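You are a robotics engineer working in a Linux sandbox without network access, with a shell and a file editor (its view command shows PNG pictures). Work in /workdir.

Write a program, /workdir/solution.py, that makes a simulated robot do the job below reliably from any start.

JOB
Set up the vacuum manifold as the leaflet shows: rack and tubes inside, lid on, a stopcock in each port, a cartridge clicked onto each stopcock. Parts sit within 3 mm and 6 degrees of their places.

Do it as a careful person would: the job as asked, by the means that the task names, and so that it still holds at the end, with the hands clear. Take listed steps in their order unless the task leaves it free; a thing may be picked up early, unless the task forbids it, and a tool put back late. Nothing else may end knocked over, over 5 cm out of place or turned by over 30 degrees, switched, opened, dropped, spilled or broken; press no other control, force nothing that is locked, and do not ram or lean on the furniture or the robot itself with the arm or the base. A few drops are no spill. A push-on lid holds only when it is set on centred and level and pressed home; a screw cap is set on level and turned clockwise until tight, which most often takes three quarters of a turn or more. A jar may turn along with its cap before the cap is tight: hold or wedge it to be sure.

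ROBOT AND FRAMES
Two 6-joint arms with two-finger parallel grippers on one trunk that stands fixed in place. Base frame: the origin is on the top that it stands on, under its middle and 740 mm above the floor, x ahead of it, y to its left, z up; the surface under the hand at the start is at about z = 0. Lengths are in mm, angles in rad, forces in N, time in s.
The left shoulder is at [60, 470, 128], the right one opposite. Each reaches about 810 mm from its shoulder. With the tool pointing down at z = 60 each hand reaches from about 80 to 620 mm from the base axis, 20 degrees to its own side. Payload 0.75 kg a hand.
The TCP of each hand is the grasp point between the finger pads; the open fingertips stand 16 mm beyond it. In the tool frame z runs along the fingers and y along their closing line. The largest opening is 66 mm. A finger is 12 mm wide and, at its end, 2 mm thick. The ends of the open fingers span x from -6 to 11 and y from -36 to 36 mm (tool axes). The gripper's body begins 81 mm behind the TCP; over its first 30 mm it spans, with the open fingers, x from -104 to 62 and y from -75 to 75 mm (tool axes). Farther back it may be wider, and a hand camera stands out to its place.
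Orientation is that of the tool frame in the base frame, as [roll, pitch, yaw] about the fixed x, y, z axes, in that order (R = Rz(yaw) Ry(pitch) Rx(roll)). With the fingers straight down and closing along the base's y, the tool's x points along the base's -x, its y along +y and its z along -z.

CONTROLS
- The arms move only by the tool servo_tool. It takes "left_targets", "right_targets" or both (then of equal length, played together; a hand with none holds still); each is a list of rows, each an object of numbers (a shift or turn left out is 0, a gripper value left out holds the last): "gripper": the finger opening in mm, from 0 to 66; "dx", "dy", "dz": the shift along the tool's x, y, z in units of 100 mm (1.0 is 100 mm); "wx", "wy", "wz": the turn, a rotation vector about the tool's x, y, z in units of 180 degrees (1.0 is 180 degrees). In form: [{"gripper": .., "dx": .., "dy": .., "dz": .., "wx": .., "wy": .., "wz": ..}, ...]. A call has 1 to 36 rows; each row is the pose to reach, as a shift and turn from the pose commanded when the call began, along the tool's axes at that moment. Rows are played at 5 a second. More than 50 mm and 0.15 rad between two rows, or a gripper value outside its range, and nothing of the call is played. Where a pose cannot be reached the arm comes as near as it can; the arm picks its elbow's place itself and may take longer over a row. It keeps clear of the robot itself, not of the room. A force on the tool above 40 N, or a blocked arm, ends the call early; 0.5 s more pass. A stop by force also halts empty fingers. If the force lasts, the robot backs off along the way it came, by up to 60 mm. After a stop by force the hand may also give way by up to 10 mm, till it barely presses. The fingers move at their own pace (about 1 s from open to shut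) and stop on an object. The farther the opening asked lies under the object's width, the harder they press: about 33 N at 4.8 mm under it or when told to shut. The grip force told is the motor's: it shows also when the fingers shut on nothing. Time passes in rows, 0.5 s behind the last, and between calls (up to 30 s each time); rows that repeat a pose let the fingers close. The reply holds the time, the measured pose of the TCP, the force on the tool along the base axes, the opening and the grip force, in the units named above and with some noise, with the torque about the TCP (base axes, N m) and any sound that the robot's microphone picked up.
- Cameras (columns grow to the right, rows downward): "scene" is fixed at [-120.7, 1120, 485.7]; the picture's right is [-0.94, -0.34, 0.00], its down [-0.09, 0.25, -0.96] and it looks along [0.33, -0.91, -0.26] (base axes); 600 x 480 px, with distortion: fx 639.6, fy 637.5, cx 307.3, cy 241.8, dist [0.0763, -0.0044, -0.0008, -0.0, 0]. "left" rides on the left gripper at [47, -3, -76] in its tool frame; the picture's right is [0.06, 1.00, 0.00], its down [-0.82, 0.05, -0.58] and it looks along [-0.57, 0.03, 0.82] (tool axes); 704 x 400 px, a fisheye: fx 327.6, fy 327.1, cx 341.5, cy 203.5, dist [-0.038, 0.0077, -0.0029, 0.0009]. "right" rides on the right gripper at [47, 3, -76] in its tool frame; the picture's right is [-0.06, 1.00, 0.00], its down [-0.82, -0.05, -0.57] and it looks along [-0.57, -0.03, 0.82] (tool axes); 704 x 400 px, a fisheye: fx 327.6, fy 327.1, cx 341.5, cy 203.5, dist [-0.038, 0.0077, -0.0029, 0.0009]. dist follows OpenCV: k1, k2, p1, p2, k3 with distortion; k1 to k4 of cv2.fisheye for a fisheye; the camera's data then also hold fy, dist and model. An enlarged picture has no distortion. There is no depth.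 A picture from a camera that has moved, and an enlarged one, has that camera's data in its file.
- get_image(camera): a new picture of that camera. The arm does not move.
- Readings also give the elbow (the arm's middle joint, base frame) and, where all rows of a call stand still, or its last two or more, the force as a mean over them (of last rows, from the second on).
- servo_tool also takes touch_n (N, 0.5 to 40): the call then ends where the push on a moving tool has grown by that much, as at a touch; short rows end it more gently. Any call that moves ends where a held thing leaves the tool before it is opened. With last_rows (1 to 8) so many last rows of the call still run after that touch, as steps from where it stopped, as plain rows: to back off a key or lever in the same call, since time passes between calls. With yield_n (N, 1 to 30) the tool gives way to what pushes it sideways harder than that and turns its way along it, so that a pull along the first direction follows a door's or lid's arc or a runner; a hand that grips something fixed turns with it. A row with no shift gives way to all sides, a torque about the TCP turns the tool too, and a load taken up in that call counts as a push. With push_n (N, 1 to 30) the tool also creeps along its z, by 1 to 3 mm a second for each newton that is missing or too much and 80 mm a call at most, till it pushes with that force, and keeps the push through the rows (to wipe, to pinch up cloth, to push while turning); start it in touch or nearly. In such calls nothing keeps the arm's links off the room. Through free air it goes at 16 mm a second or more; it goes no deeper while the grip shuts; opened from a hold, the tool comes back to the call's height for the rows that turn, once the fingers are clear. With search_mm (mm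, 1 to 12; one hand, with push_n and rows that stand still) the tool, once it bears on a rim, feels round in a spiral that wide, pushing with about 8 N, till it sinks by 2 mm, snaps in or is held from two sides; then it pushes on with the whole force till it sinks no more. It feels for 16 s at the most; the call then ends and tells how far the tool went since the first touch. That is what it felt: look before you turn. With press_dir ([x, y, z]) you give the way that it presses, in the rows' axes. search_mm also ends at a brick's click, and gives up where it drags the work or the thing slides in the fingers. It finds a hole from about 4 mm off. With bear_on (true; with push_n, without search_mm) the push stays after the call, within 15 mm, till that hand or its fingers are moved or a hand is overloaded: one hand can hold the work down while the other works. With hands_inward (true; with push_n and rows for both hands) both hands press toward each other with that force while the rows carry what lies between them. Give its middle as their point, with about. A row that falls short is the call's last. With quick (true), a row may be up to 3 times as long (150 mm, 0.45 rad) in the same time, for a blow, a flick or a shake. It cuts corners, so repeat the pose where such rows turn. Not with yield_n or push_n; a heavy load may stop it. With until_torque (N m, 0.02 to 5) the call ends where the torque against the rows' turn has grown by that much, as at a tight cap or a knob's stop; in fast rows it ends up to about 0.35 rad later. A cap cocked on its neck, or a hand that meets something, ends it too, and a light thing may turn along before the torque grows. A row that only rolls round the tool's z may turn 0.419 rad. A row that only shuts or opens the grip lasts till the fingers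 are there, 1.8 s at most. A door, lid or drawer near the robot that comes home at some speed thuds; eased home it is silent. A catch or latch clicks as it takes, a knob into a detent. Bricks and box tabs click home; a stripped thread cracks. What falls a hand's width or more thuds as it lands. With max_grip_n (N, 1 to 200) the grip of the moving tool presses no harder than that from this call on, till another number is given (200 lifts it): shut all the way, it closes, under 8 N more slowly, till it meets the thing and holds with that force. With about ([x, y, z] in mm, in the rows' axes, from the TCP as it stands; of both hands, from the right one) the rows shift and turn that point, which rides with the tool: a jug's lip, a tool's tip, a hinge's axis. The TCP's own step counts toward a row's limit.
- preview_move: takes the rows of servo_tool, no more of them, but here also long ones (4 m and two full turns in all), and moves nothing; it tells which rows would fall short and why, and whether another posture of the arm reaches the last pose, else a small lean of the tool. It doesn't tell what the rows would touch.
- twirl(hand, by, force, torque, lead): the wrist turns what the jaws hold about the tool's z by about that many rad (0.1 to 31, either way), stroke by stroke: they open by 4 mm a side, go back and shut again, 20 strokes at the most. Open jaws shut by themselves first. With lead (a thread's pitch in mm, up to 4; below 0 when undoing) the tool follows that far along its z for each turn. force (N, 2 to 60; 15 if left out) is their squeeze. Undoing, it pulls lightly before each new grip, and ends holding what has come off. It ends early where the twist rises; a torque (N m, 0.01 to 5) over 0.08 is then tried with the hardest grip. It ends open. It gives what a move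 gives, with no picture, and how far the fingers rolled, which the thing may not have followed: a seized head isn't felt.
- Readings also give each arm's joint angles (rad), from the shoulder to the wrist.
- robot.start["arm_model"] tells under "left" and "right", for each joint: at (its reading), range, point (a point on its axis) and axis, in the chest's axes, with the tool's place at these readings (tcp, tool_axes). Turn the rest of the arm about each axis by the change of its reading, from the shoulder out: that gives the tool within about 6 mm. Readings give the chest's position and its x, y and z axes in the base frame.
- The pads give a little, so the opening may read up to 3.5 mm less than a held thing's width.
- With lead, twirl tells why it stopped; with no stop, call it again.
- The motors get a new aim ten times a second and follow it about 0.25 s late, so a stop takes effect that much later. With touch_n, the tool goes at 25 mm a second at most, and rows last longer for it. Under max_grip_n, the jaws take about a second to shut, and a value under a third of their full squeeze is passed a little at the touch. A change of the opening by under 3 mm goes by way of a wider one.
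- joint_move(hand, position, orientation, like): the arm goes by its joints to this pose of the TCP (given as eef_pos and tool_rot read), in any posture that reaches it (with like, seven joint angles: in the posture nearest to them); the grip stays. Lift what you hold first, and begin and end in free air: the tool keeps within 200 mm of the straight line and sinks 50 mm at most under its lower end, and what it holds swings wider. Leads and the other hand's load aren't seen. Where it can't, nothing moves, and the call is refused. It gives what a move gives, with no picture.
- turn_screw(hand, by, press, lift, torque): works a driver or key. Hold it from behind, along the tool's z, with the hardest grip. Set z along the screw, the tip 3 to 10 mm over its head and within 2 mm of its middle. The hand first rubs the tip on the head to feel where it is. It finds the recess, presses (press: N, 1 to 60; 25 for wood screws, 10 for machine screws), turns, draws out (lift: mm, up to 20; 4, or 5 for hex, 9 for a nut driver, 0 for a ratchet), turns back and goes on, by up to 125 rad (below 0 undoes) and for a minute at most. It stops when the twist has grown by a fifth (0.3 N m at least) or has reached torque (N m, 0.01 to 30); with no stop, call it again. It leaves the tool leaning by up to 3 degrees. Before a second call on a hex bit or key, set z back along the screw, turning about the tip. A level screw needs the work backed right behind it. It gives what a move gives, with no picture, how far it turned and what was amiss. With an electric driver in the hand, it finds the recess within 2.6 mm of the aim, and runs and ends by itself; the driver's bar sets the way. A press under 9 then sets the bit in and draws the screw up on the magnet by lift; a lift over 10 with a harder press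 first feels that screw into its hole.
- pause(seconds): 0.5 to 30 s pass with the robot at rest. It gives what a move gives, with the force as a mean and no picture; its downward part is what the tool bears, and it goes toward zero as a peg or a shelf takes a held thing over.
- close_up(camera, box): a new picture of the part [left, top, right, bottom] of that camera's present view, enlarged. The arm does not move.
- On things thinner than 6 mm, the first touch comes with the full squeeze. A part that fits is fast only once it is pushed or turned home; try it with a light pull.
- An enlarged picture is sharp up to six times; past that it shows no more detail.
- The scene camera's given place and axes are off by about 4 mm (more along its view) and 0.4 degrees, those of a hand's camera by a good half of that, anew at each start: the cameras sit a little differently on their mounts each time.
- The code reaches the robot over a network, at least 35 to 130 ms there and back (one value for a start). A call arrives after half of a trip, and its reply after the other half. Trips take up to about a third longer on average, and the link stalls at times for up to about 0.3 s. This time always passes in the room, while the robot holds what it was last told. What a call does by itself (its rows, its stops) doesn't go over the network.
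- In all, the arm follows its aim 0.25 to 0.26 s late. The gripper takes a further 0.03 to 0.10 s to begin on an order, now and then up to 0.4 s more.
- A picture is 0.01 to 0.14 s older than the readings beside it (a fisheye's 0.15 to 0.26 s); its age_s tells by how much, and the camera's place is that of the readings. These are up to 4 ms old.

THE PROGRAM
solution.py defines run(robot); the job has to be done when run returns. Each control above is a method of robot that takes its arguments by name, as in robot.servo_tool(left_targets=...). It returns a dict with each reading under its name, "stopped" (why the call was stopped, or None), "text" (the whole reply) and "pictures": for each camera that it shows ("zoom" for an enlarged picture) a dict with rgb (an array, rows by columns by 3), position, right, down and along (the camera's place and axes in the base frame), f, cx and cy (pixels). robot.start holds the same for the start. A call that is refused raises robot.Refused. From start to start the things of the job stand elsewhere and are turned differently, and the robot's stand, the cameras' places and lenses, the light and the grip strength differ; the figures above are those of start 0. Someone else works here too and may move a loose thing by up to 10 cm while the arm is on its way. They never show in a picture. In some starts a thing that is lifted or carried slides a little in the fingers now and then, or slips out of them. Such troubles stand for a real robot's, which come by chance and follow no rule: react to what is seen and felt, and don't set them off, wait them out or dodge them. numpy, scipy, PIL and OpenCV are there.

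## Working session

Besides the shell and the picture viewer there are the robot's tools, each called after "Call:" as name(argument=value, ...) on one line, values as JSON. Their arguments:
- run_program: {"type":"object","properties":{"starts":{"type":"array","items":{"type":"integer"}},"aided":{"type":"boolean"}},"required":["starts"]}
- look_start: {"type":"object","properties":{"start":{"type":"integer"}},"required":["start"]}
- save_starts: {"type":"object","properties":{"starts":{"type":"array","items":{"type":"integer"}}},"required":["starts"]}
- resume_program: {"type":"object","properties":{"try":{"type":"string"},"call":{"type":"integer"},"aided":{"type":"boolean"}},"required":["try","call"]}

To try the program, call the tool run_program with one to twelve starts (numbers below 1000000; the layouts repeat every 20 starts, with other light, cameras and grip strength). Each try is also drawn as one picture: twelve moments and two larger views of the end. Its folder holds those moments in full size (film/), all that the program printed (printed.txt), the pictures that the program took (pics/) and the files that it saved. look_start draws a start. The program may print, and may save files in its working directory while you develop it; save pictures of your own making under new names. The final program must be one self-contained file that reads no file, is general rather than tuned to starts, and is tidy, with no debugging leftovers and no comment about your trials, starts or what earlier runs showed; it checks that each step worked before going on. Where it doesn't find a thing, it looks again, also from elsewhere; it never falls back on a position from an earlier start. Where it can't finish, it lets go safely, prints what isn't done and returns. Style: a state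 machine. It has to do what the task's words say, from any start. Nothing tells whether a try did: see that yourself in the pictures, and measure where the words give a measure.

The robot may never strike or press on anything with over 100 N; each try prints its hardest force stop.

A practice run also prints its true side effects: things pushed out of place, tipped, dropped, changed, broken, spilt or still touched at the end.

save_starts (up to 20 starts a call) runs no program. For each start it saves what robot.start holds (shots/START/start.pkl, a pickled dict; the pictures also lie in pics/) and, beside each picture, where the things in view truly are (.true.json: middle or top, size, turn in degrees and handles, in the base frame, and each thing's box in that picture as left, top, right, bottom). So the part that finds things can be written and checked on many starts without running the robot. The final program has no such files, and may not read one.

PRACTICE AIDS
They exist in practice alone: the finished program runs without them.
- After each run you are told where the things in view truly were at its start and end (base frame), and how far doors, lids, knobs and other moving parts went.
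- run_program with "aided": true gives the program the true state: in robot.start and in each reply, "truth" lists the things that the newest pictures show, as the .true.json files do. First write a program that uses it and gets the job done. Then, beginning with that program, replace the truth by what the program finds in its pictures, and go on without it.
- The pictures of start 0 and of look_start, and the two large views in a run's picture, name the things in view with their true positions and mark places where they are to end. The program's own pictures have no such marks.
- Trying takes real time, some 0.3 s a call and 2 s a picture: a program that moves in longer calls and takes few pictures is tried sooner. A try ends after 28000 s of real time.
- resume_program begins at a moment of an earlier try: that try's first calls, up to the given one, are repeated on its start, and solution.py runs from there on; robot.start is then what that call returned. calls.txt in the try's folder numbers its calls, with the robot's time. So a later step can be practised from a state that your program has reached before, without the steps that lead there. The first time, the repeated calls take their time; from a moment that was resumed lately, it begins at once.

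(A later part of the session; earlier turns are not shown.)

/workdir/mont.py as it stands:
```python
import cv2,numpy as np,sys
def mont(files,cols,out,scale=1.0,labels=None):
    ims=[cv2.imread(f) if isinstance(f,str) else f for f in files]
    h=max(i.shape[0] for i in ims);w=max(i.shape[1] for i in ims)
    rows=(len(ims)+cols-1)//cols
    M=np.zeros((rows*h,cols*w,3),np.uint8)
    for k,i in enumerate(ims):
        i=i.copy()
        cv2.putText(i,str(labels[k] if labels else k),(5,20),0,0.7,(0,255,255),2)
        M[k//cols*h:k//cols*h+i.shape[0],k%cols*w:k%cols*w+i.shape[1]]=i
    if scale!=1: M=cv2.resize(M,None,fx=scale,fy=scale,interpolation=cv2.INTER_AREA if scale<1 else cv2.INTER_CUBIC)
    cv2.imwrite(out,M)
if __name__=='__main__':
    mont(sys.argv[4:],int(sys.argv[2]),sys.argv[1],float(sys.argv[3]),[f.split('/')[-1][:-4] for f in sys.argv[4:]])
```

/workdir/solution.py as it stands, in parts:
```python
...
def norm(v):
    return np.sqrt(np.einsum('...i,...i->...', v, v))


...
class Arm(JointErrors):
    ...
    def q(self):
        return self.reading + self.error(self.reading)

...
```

View /workdir/v/a.png

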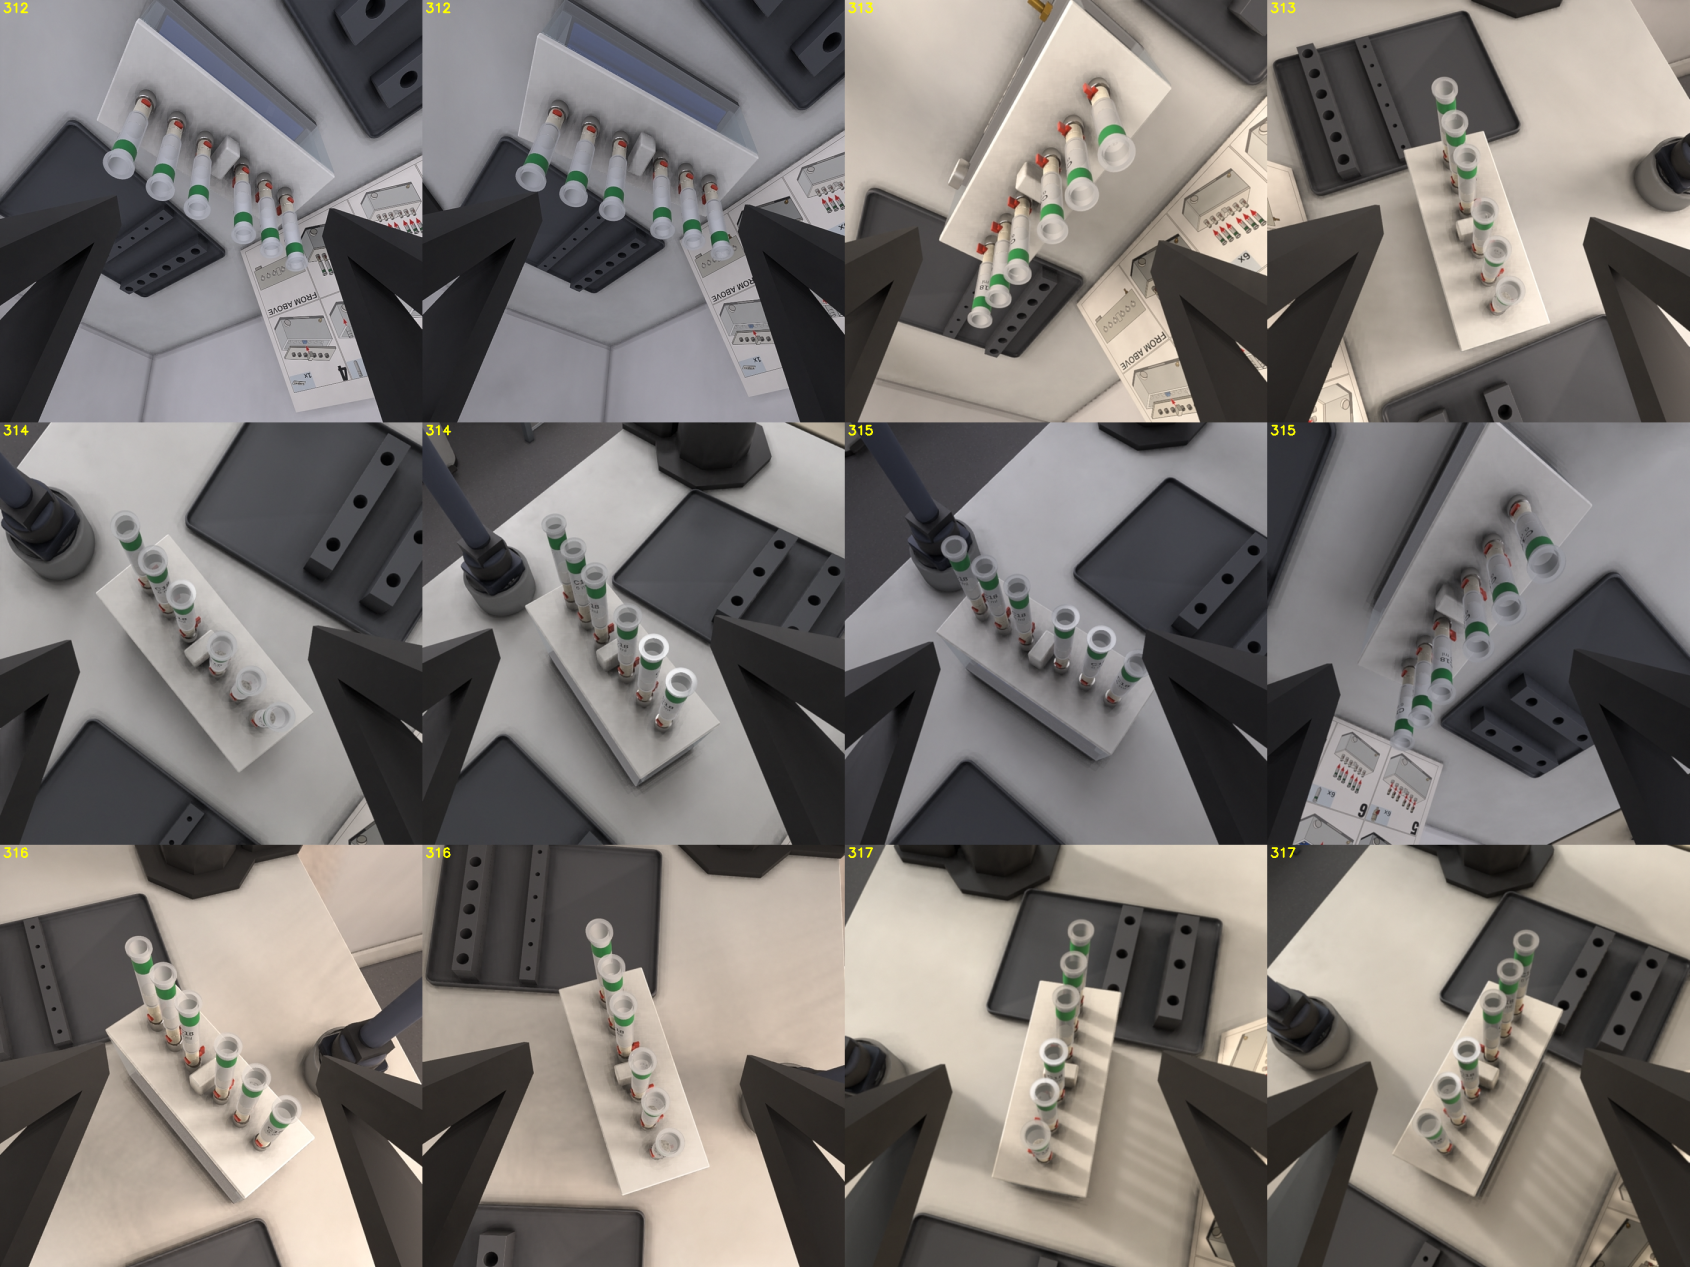

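View /workdir/v/b.png

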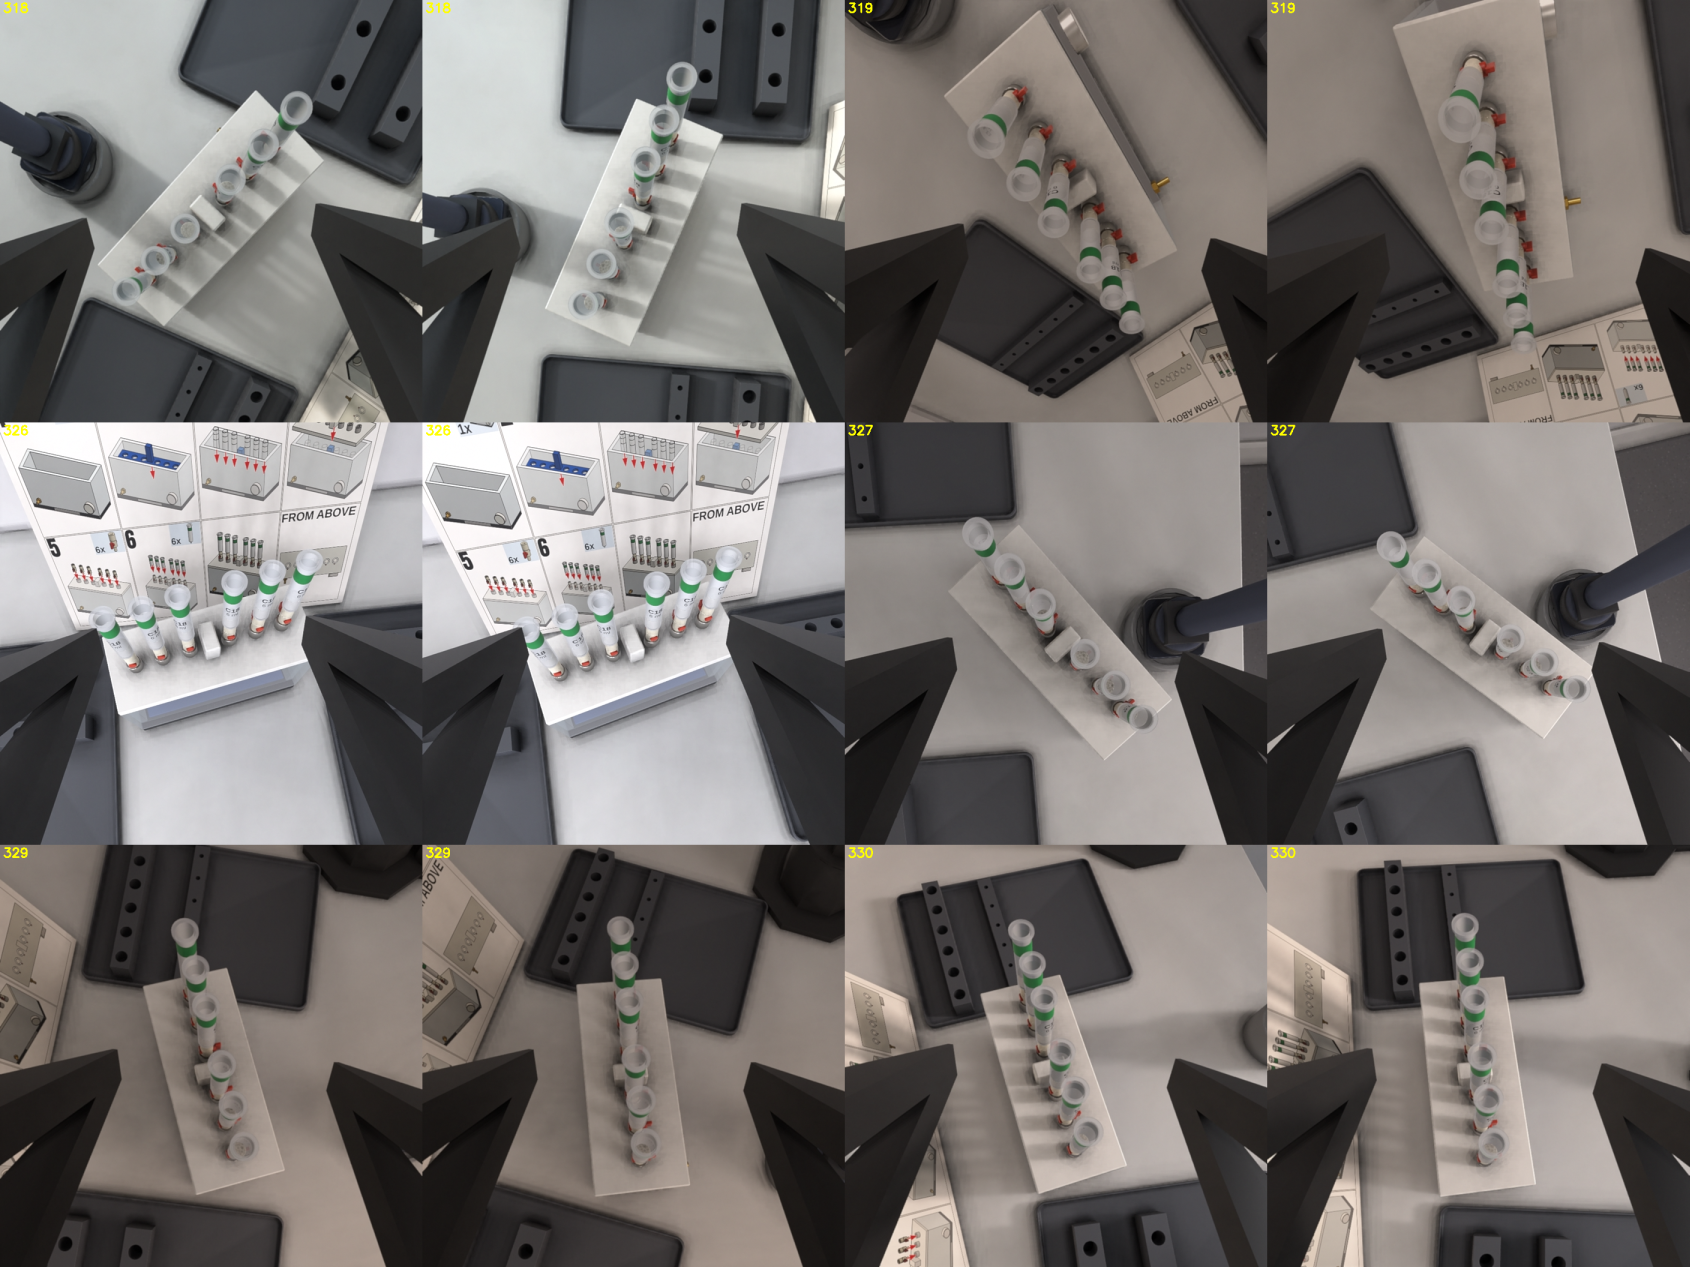

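View /workdir/v/c.png

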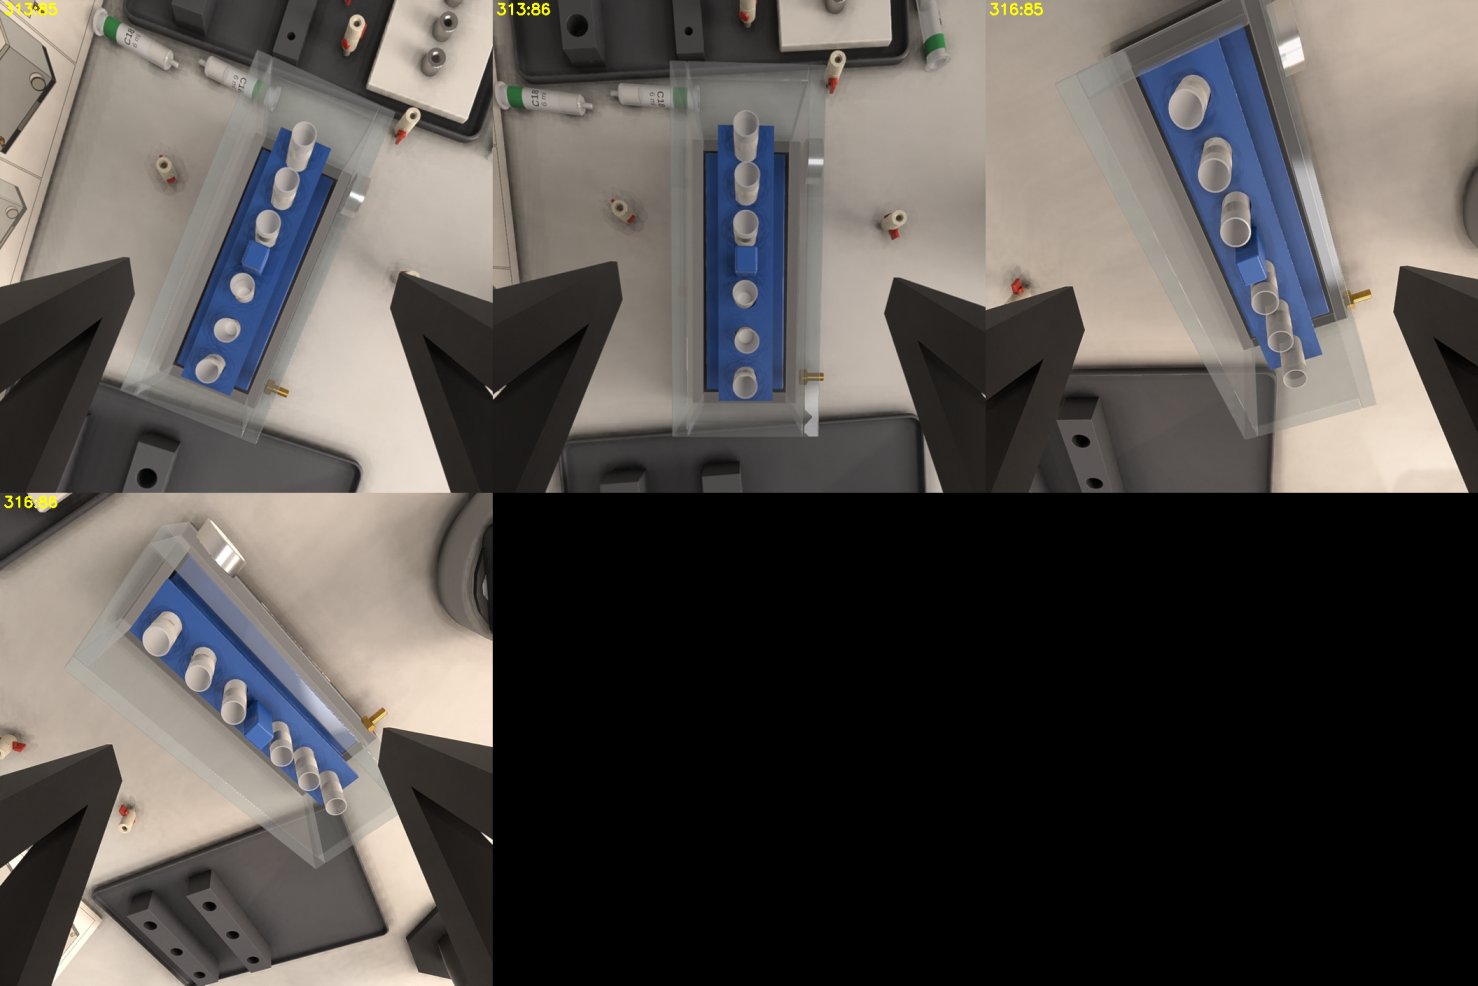

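```bash
cd /workdir && cat > measure.py <<'E'
import numpy as np
# start: tank | rack | lid | tubes (x y) | stopcocks (x y yaw) | cartridges (x y), copied from the replies
D='''300|281 13 -87|291 14 -87|292 15 93|288 95 293 -38 289 66 290 37 295 -68|284 96 -87 290 -38 -84 285 66 -90 292 -67 -89 289 -8 -90 287 36 -87|288 96 296 -67
301|334 -6 -87|343 -5 -87|344 -6 93|345 -27 341 18 348 -87 338 78 347 -57|337 46 -87 341 -28 -89 339 16 -87 336 76 -87 344 -87 -87 342 -58 -89|342 16 348 -87
302|190 -66 -174|192 -77 6|192 -77 6|170 -79 140 -83 111 -85 274 -68 215 -75 244 -72|213 -70 -174 140 -78 -175 110 -81 -178 243 -68 -174 169 -75 -174 273 -65 -175|213 -74
303|335 -5 -90|345 -7 90|344 -5 90|346 15 345 46 345 75 346 -88 345 -58|340 47 -90 341 17 -93 341 77 -90 340 -57 -90 340 -87 -91 340 -27 -89|344 -87 344 47
304|333 7 -173|334 -4 6|333 -3 6|253 -14 385 1 282 -9 416 5 356 -2 312 -7|384 6 -172 414 10 -173 354 3 -174 311 -2 -175 251 -9 -173 281 -6 -173|281 -10
305|280 9 -89|289 8 -89|289 8 -89|287 60 289 -14 288 30 288 89 290 -75 290 -45|284 90 -90 285 30 -87 286 -74 -90 286 -44 -88 284 60 -90 285 -14 -89|290 -74
306|484 -46 101|475 -48 101|474 -48 101|459 33 465 2 485 -100 470 -27 478 -70 491 -129|468 3 99 473 -26 102 493 -128 100 462 33 99 482 -69 100 488 -99 100|459 32
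307|226 6 -60|234 11 120|235 11 -60|223 31 260 -33 209 58 275 -60 245 -7 194 83|242 -10 -60 190 81 -59 257 -35 -61 272 -62 -60 220 28 -61 205 54 -59|261 -34
308|417 -35 -18|420 -26 162|419 -26 -18|342 -2 370 -10 398 -20 498 -52 469 -42 441 -33|468 -46 -16 368 -14 -16 496 -55 -18 340 -5 -19 439 -37 -20 397 -24 -19|497 -52
309|240 -11 -67|250 -8 -67|249 -7 -67|240 12 258 -29 229 40 281 -85 270 -57 217 67|265 -57 -67 225 39 -67 213 67 -68 236 11 -67 254 -29 -68 277 -85 -67|281 -83
310|335 -5 -90|346 -5 90|345 -4 90|346 47 347 17 346 76 345 -88 345 -58 347 -26|341 -87 -90 341 78 -92 341 48 -90 341 -56 -92 341 17 -92 341 -26 -90|345 78
311|335 -5 -90|345 -5 90|344 -6 90|345 17 346 77 346 46 344 -88 344 -58 344 -28|340 -88 -89 340 76 -90 340 -28 -91 340 46 -90 340 16 -92 340 -58 -90|344 16
312|290 -43 16|288 -33 16|287 -34 16|310 -28 210 -56 238 -47 368 -11 339 -20 267 -39|238 -53 14 267 -44 16 209 -61 15 367 -16 16 309 -33 15 338 -24 16|237 -49
313|322 14 -94|333 14 -94|332 13 86|335 35 336 66 339 95 327 -69|321 -69 -95 323 -39 -94 334 95 -94 332 65 -94 326 -9 -95 329 35 -97|338 94 325 -69 336 65
314|266 -10 166|263 -20 -14|264 -21 -14|242 -15 285 -26 183 -1 314 -33 213 -8 343 -40|345 -37 167 244 -11 165 287 -23 164 215 -5 165 186 3 167 316 -30 166|243 -15
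315|253 -53 -176|254 -62 -176|253 -64 4|232 -65 172 -69 201 -67 335 -56 276 -62 306 -58|200 -64 -176 334 -55 -179 231 -62 -176 304 -57 -176 274 -59 -177 170 -66 -176|275 -63
316|196 2 -70|205 5 -70|205 4 -70|223 -44 176 82 187 53 213 -16 234 -72|173 80 -70 194 23 -70 219 -46 -69 209 -18 -72 230 -74 -68 183 52 -71|213 -16 223 -45
317|274 21 -87|285 22 -87|284 21 93|286 1 283 74 282 103 290 -60 288 -31 285 44|277 73 -87 281 -1 -90 276 102 -90 282 -32 -85 279 42 -85 284 -62 -87|280 102
318|182 6 -109|193 3 -109|191 3 -109|220 80 200 23 211 52 176 -46 165 -75 186 -18|180 -17 -110 195 25 -110 205 53 -111 170 -45 -110 160 -73 -109 215 81 -110|174 -46
319|216 12 166|214 3 166|213 2 -14|264 -10 193 7 164 15 235 -3 135 22 293 -17|235 0 165 265 -7 166 134 26 167 193 11 165 164 18 167 294 -15 165|163 15
326|484 -46 101|475 -48 101|474 -48 101|461 33 466 2 486 -100 472 -26 480 -70 490 -130|462 33 99 474 -26 102 493 -128 102 468 3 98 487 -99 102 482 -69 99|489 -129
327|126 15 -51|135 23 128|134 21 -51|84 86 149 5 121 39 102 64 167 -18 186 -42|182 -46 -52 99 59 -51 118 35 -51 80 82 -51 145 1 -51 164 -23 -52|83 84
329|240 -11 -67|250 -6 -67|250 -6 -67|218 69 270 -55 258 -27 282 -83 230 42 241 14|266 -55 -68 214 68 -67 226 40 -66 237 13 -66 254 -28 -69 278 -83 -67|258 -27
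330|364 5 -90|374 4 90|373 4 90|375 25 373 56 375 85 375 -79 374 -19 374 -49|369 26 -89 369 -48 -89 369 56 -90 369 -18 -91 369 -78 -89 369 86 -89|373 26'''
S=np.array([-82,-52,-22,22,52,82]);rows=[]
for l in D.splitlines():
    s,t,r,lid,tu,st,ca=[np.array(x.split(),float) for x in l.split('|')]
    a=np.radians(t[2]);R=np.array([[np.cos(a),-np.sin(a)],[np.sin(a),np.cos(a)]]);c=t[:2]+10*R[:,1]
    off=lambda p,y=0:max(np.hypot(np.abs(q[0]-S).min(),q[1]-y) for q in (p-c)@R)
    st=st.reshape(-1,3);w=lambda d,m:np.abs((d+m/2)%m-m/2)
    rows.append([np.linalg.norm(r[:2]-c),np.linalg.norm(lid[:2]-c),off(tu.reshape(-1,2)),off(st[:,:2],-3.9),off(ca.reshape(-1,2)),w(r[2]-t[2],180),w(lid[2]-t[2],180),w(st[:,2]-t[2],360).max()])
    print(int(s[0]),np.round(rows[-1],1))
print('worst mm: rack lid tube stopcock cartridge; deg: rack lid stopcock',np.round(np.max(rows,0),1))
E
python measure.py; cmp solution.py good_056.py && cmp solution.py runs/057_start330/solution.py && echo same
python - <<'E'
import glob
from mont import mont
files=[];labels=[]
for s in (317,327,330):
    f=sorted(glob.glob(f'runs/057_start{s}/film/*.png'))[:6];files+=f;labels+=[f'{s} '+x.split('_')[-1][:-4] for x in f]
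mont(files,6,'v/a.png',.5,labels)
E
```

```text
300 [0.5 1.8 1.5 1.7 1.5 0.  0.  3. ]
301 [1.1 0.5 2.4 0.9 1.  0.  0.  2. ]
302 [1.4 1.4 2.5 1.7 0.4 0.  0.  4. ]
303 [2.  1.  2.2 1.1 1.  0.  0.  3. ]
304 [1.1 1.2 2.6 1.9 1.8 1.  1.  2. ]
305 [1.5 1.5 2.6 1.9 1.9 0.  0.  2. ]
306 [0.8 0.2 1.4 0.9 0.7 0.  0.  2. ]
307 [0.7 0.3 2.  1.  0.3 0.  0.  1. ]
308 [0.5 1.2 1.9 1.9 1.6 0.  0.  2. ]
309 [1.2 0.2 2.4 1.2 0.5 0.  0.  1. ]
310 [1.  1.  2.2 1.  1.  0.  0.  2. ]
311 [0.  1.4 1.4 1.5 1.4 0.  0.  2. ]
312 [0.8 0.7 2.  2.  1.3 0.  0.  2. ]
313 [1.2 0.3 1.5 1.6 1.4 0.  0.  3. ]
314 [0.7 1.4 1.5 2.1 1.  0.  0.  2. ]
315 [1.  1.2 1.4 2.  1.7 0.  0.  3. ]
316 [0.6 1.5 1.4 1.8 1.6 0.  0.  2. ]
317 [1.1 0.5 2.3 1.6 1.4 0.  0.  3. ]
318 [1.6 0.5 2.6 1.2 0.7 0.  0.  2. ]
319 [0.8 0.7 1.  1.2 0.2 0.  0.  1. ]
326 [0.8 0.2 2.5 1.2 1.  0.  0.  3. ]
327 [2.1 0.4 2.5 1.5 1.3 1.  0.  1. ]
329 [1.4 1.4 1.7 1.5 0.4 0.  0.  2. ]
330 [1.  1.4 2.2 1.5 1.4 0.  0.  1. ]
worst mm: rack lid tube stopcock cartridge; deg: rack lid stopcock [2.1 1.8 2.6 2.1 1.9 1.  1.  4. ]
same
```

View /workdir/v/a.png

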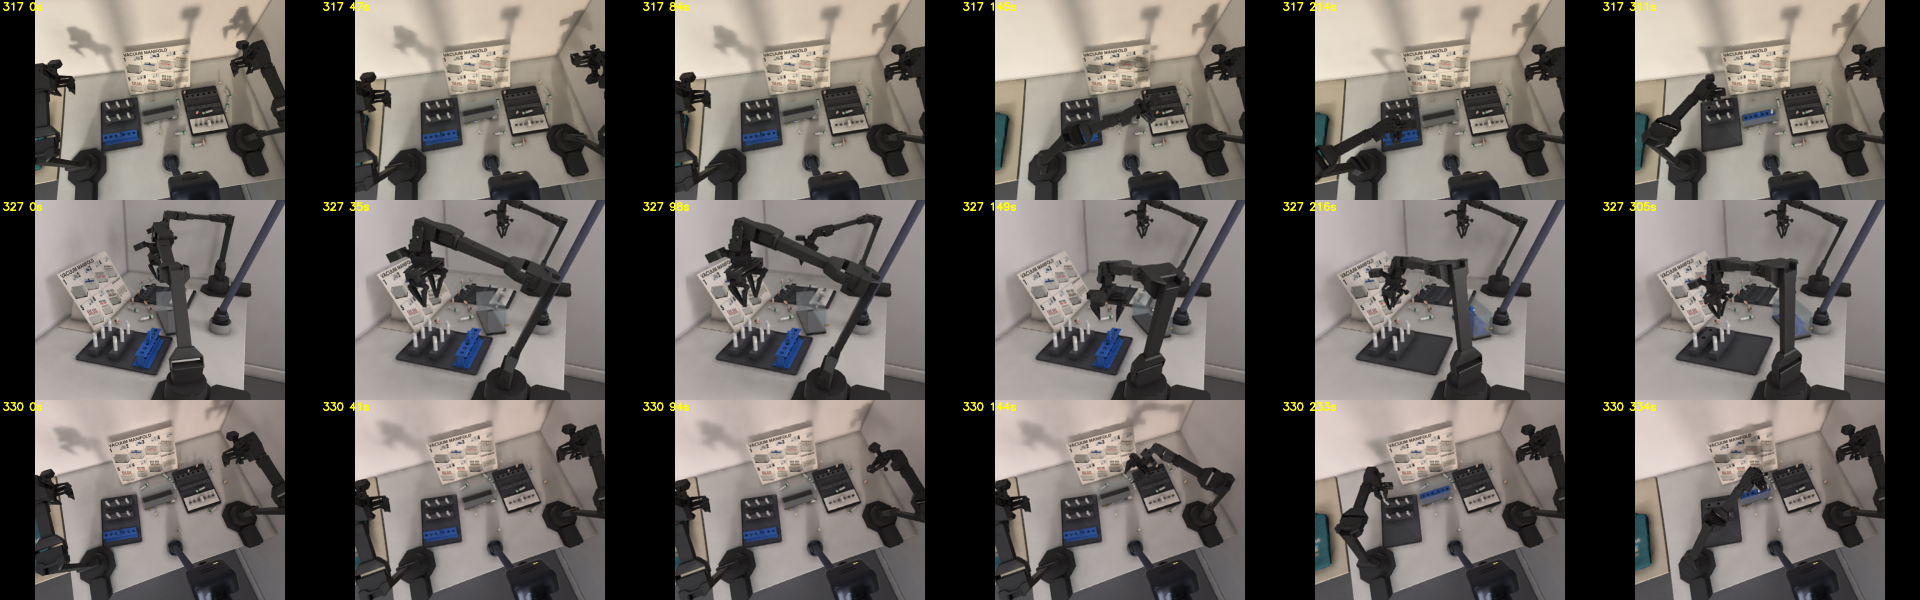

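```bash
cd /workdir && grep -n -i "print(\|open(\|pickle\|import os\|truth\|debug\|todo\|trial\|earlier run\|start [0-9]\|layout" solution.py; echo; grep -n '#' solution.py | grep -v -- '-----' | sed 's/.*#/#/' | cut -c1-120; awk 'length>120' solution.py | wc -l; tail -8 solution.py; cat runs/05[67]_start3*/printed.txt | sort | uniq -c | sort -rn | cut -c1-150; for f in runs/05[67]_start3*/printed.txt; do [ -s $f ] && grep -q '[a-z]' $f && echo -n "$(echo $f | cut -c15-17) "; done; echo
```

```text
1842:            print(f'{state.__name__}: {trouble}')
2042:            print(f'the {part.kind} is caught')
2143:        print(f'the {self.move.part.kind} did not go in')
2225:                print(f'not done: {COUNTS[kind] - len(done)} of {COUNTS[kind]} {kind}(s) not seen in place')

# brightness, red - green, yellow - blue: against the table top
# the leaflet's
# in the leaflet's order: the owner, the places on it, how deep the part goes in
# where a part can stand to be gripped anew
# from the fingers
# share matched in the worst direction
# their middle, in the tool frame
# how far a seated part can be from its place, with a spin of 0 where that does not show
# friction: how far each joint trails its command, unloaded
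# of the joint readings
# N mm / rad
# what is added to the commands
# the force that the hand is to exert
# mm2, places
# how much less exact these models are
# on the leaflet
# the known things that are masked in a search
# other poses in which a thing looks much the same
# on the tank
# how high things not yet found may be: at first, and once the big ones are known
# the bearings of the walls, in degrees, and how near they can be
# where a thing of that kind was when it went missing
# how far away each wall was seen to meet the table top
# the fingers hide too much for the sifting alone
# its brass nozzle is a yellow speck, even through the glass
# seen end on, a round part is only circles, which fit too much
# by the side that is up
# frame, x, y, z, radius
# spots: the gripped point's height, and how far the fingertips reach past it; turns: it fits at any spin
# good enough to take a part out of a tight place
# spare: how much wider than the part the fingers open
# seen any higher, it hangs
# how far from the grasp, and how far over the seat's mouth, the hand first looks
# on a lying part the fingers close level
# the handles go to the tank's front
# the misfit that is let pass, by how often the part has been righted
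# the fingers centre these two points
0
                print(f'not done: {COUNTS[kind] - len(done)} of {COUNTS[kind]} {kind}(s) not seen in place')


def run(robot):
    job = Job(robot)
    state = job.begin
    while state:
        state = job.step(state)
      6 the stopcock did not go in
      6 miss: the stopcock did not show where it was
      5 miss: the cartridge did not show where it was
      5 grasp: the fingers did not get round the cartridge
      3 the cartridge did not go in
      2 grasp: the fingers missed the stopcock
      2 close_in: the stopcock is not in front of the fingers
      1 the rack did not go in
      1 the lid did not go in
      1 lift: the cartridge slipped out
      1 grasp: the fingers missed the cartridge
      1 grasp: the fingers did not get round the stopcock
      1 close_in: the cartridge is not in front of the fingers
      1 carry: the right arm stopped: stopped in row 9 (right hand): the held thing left the tool; the commanded pose is now the measured one
      1 carry: the right arm stopped: stopped in row 17 (right hand): the held thing left the tool; the commanded pose is now the measured one
300 301 302 303 304 305 307 308 310 315 326 327 329 330 
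```

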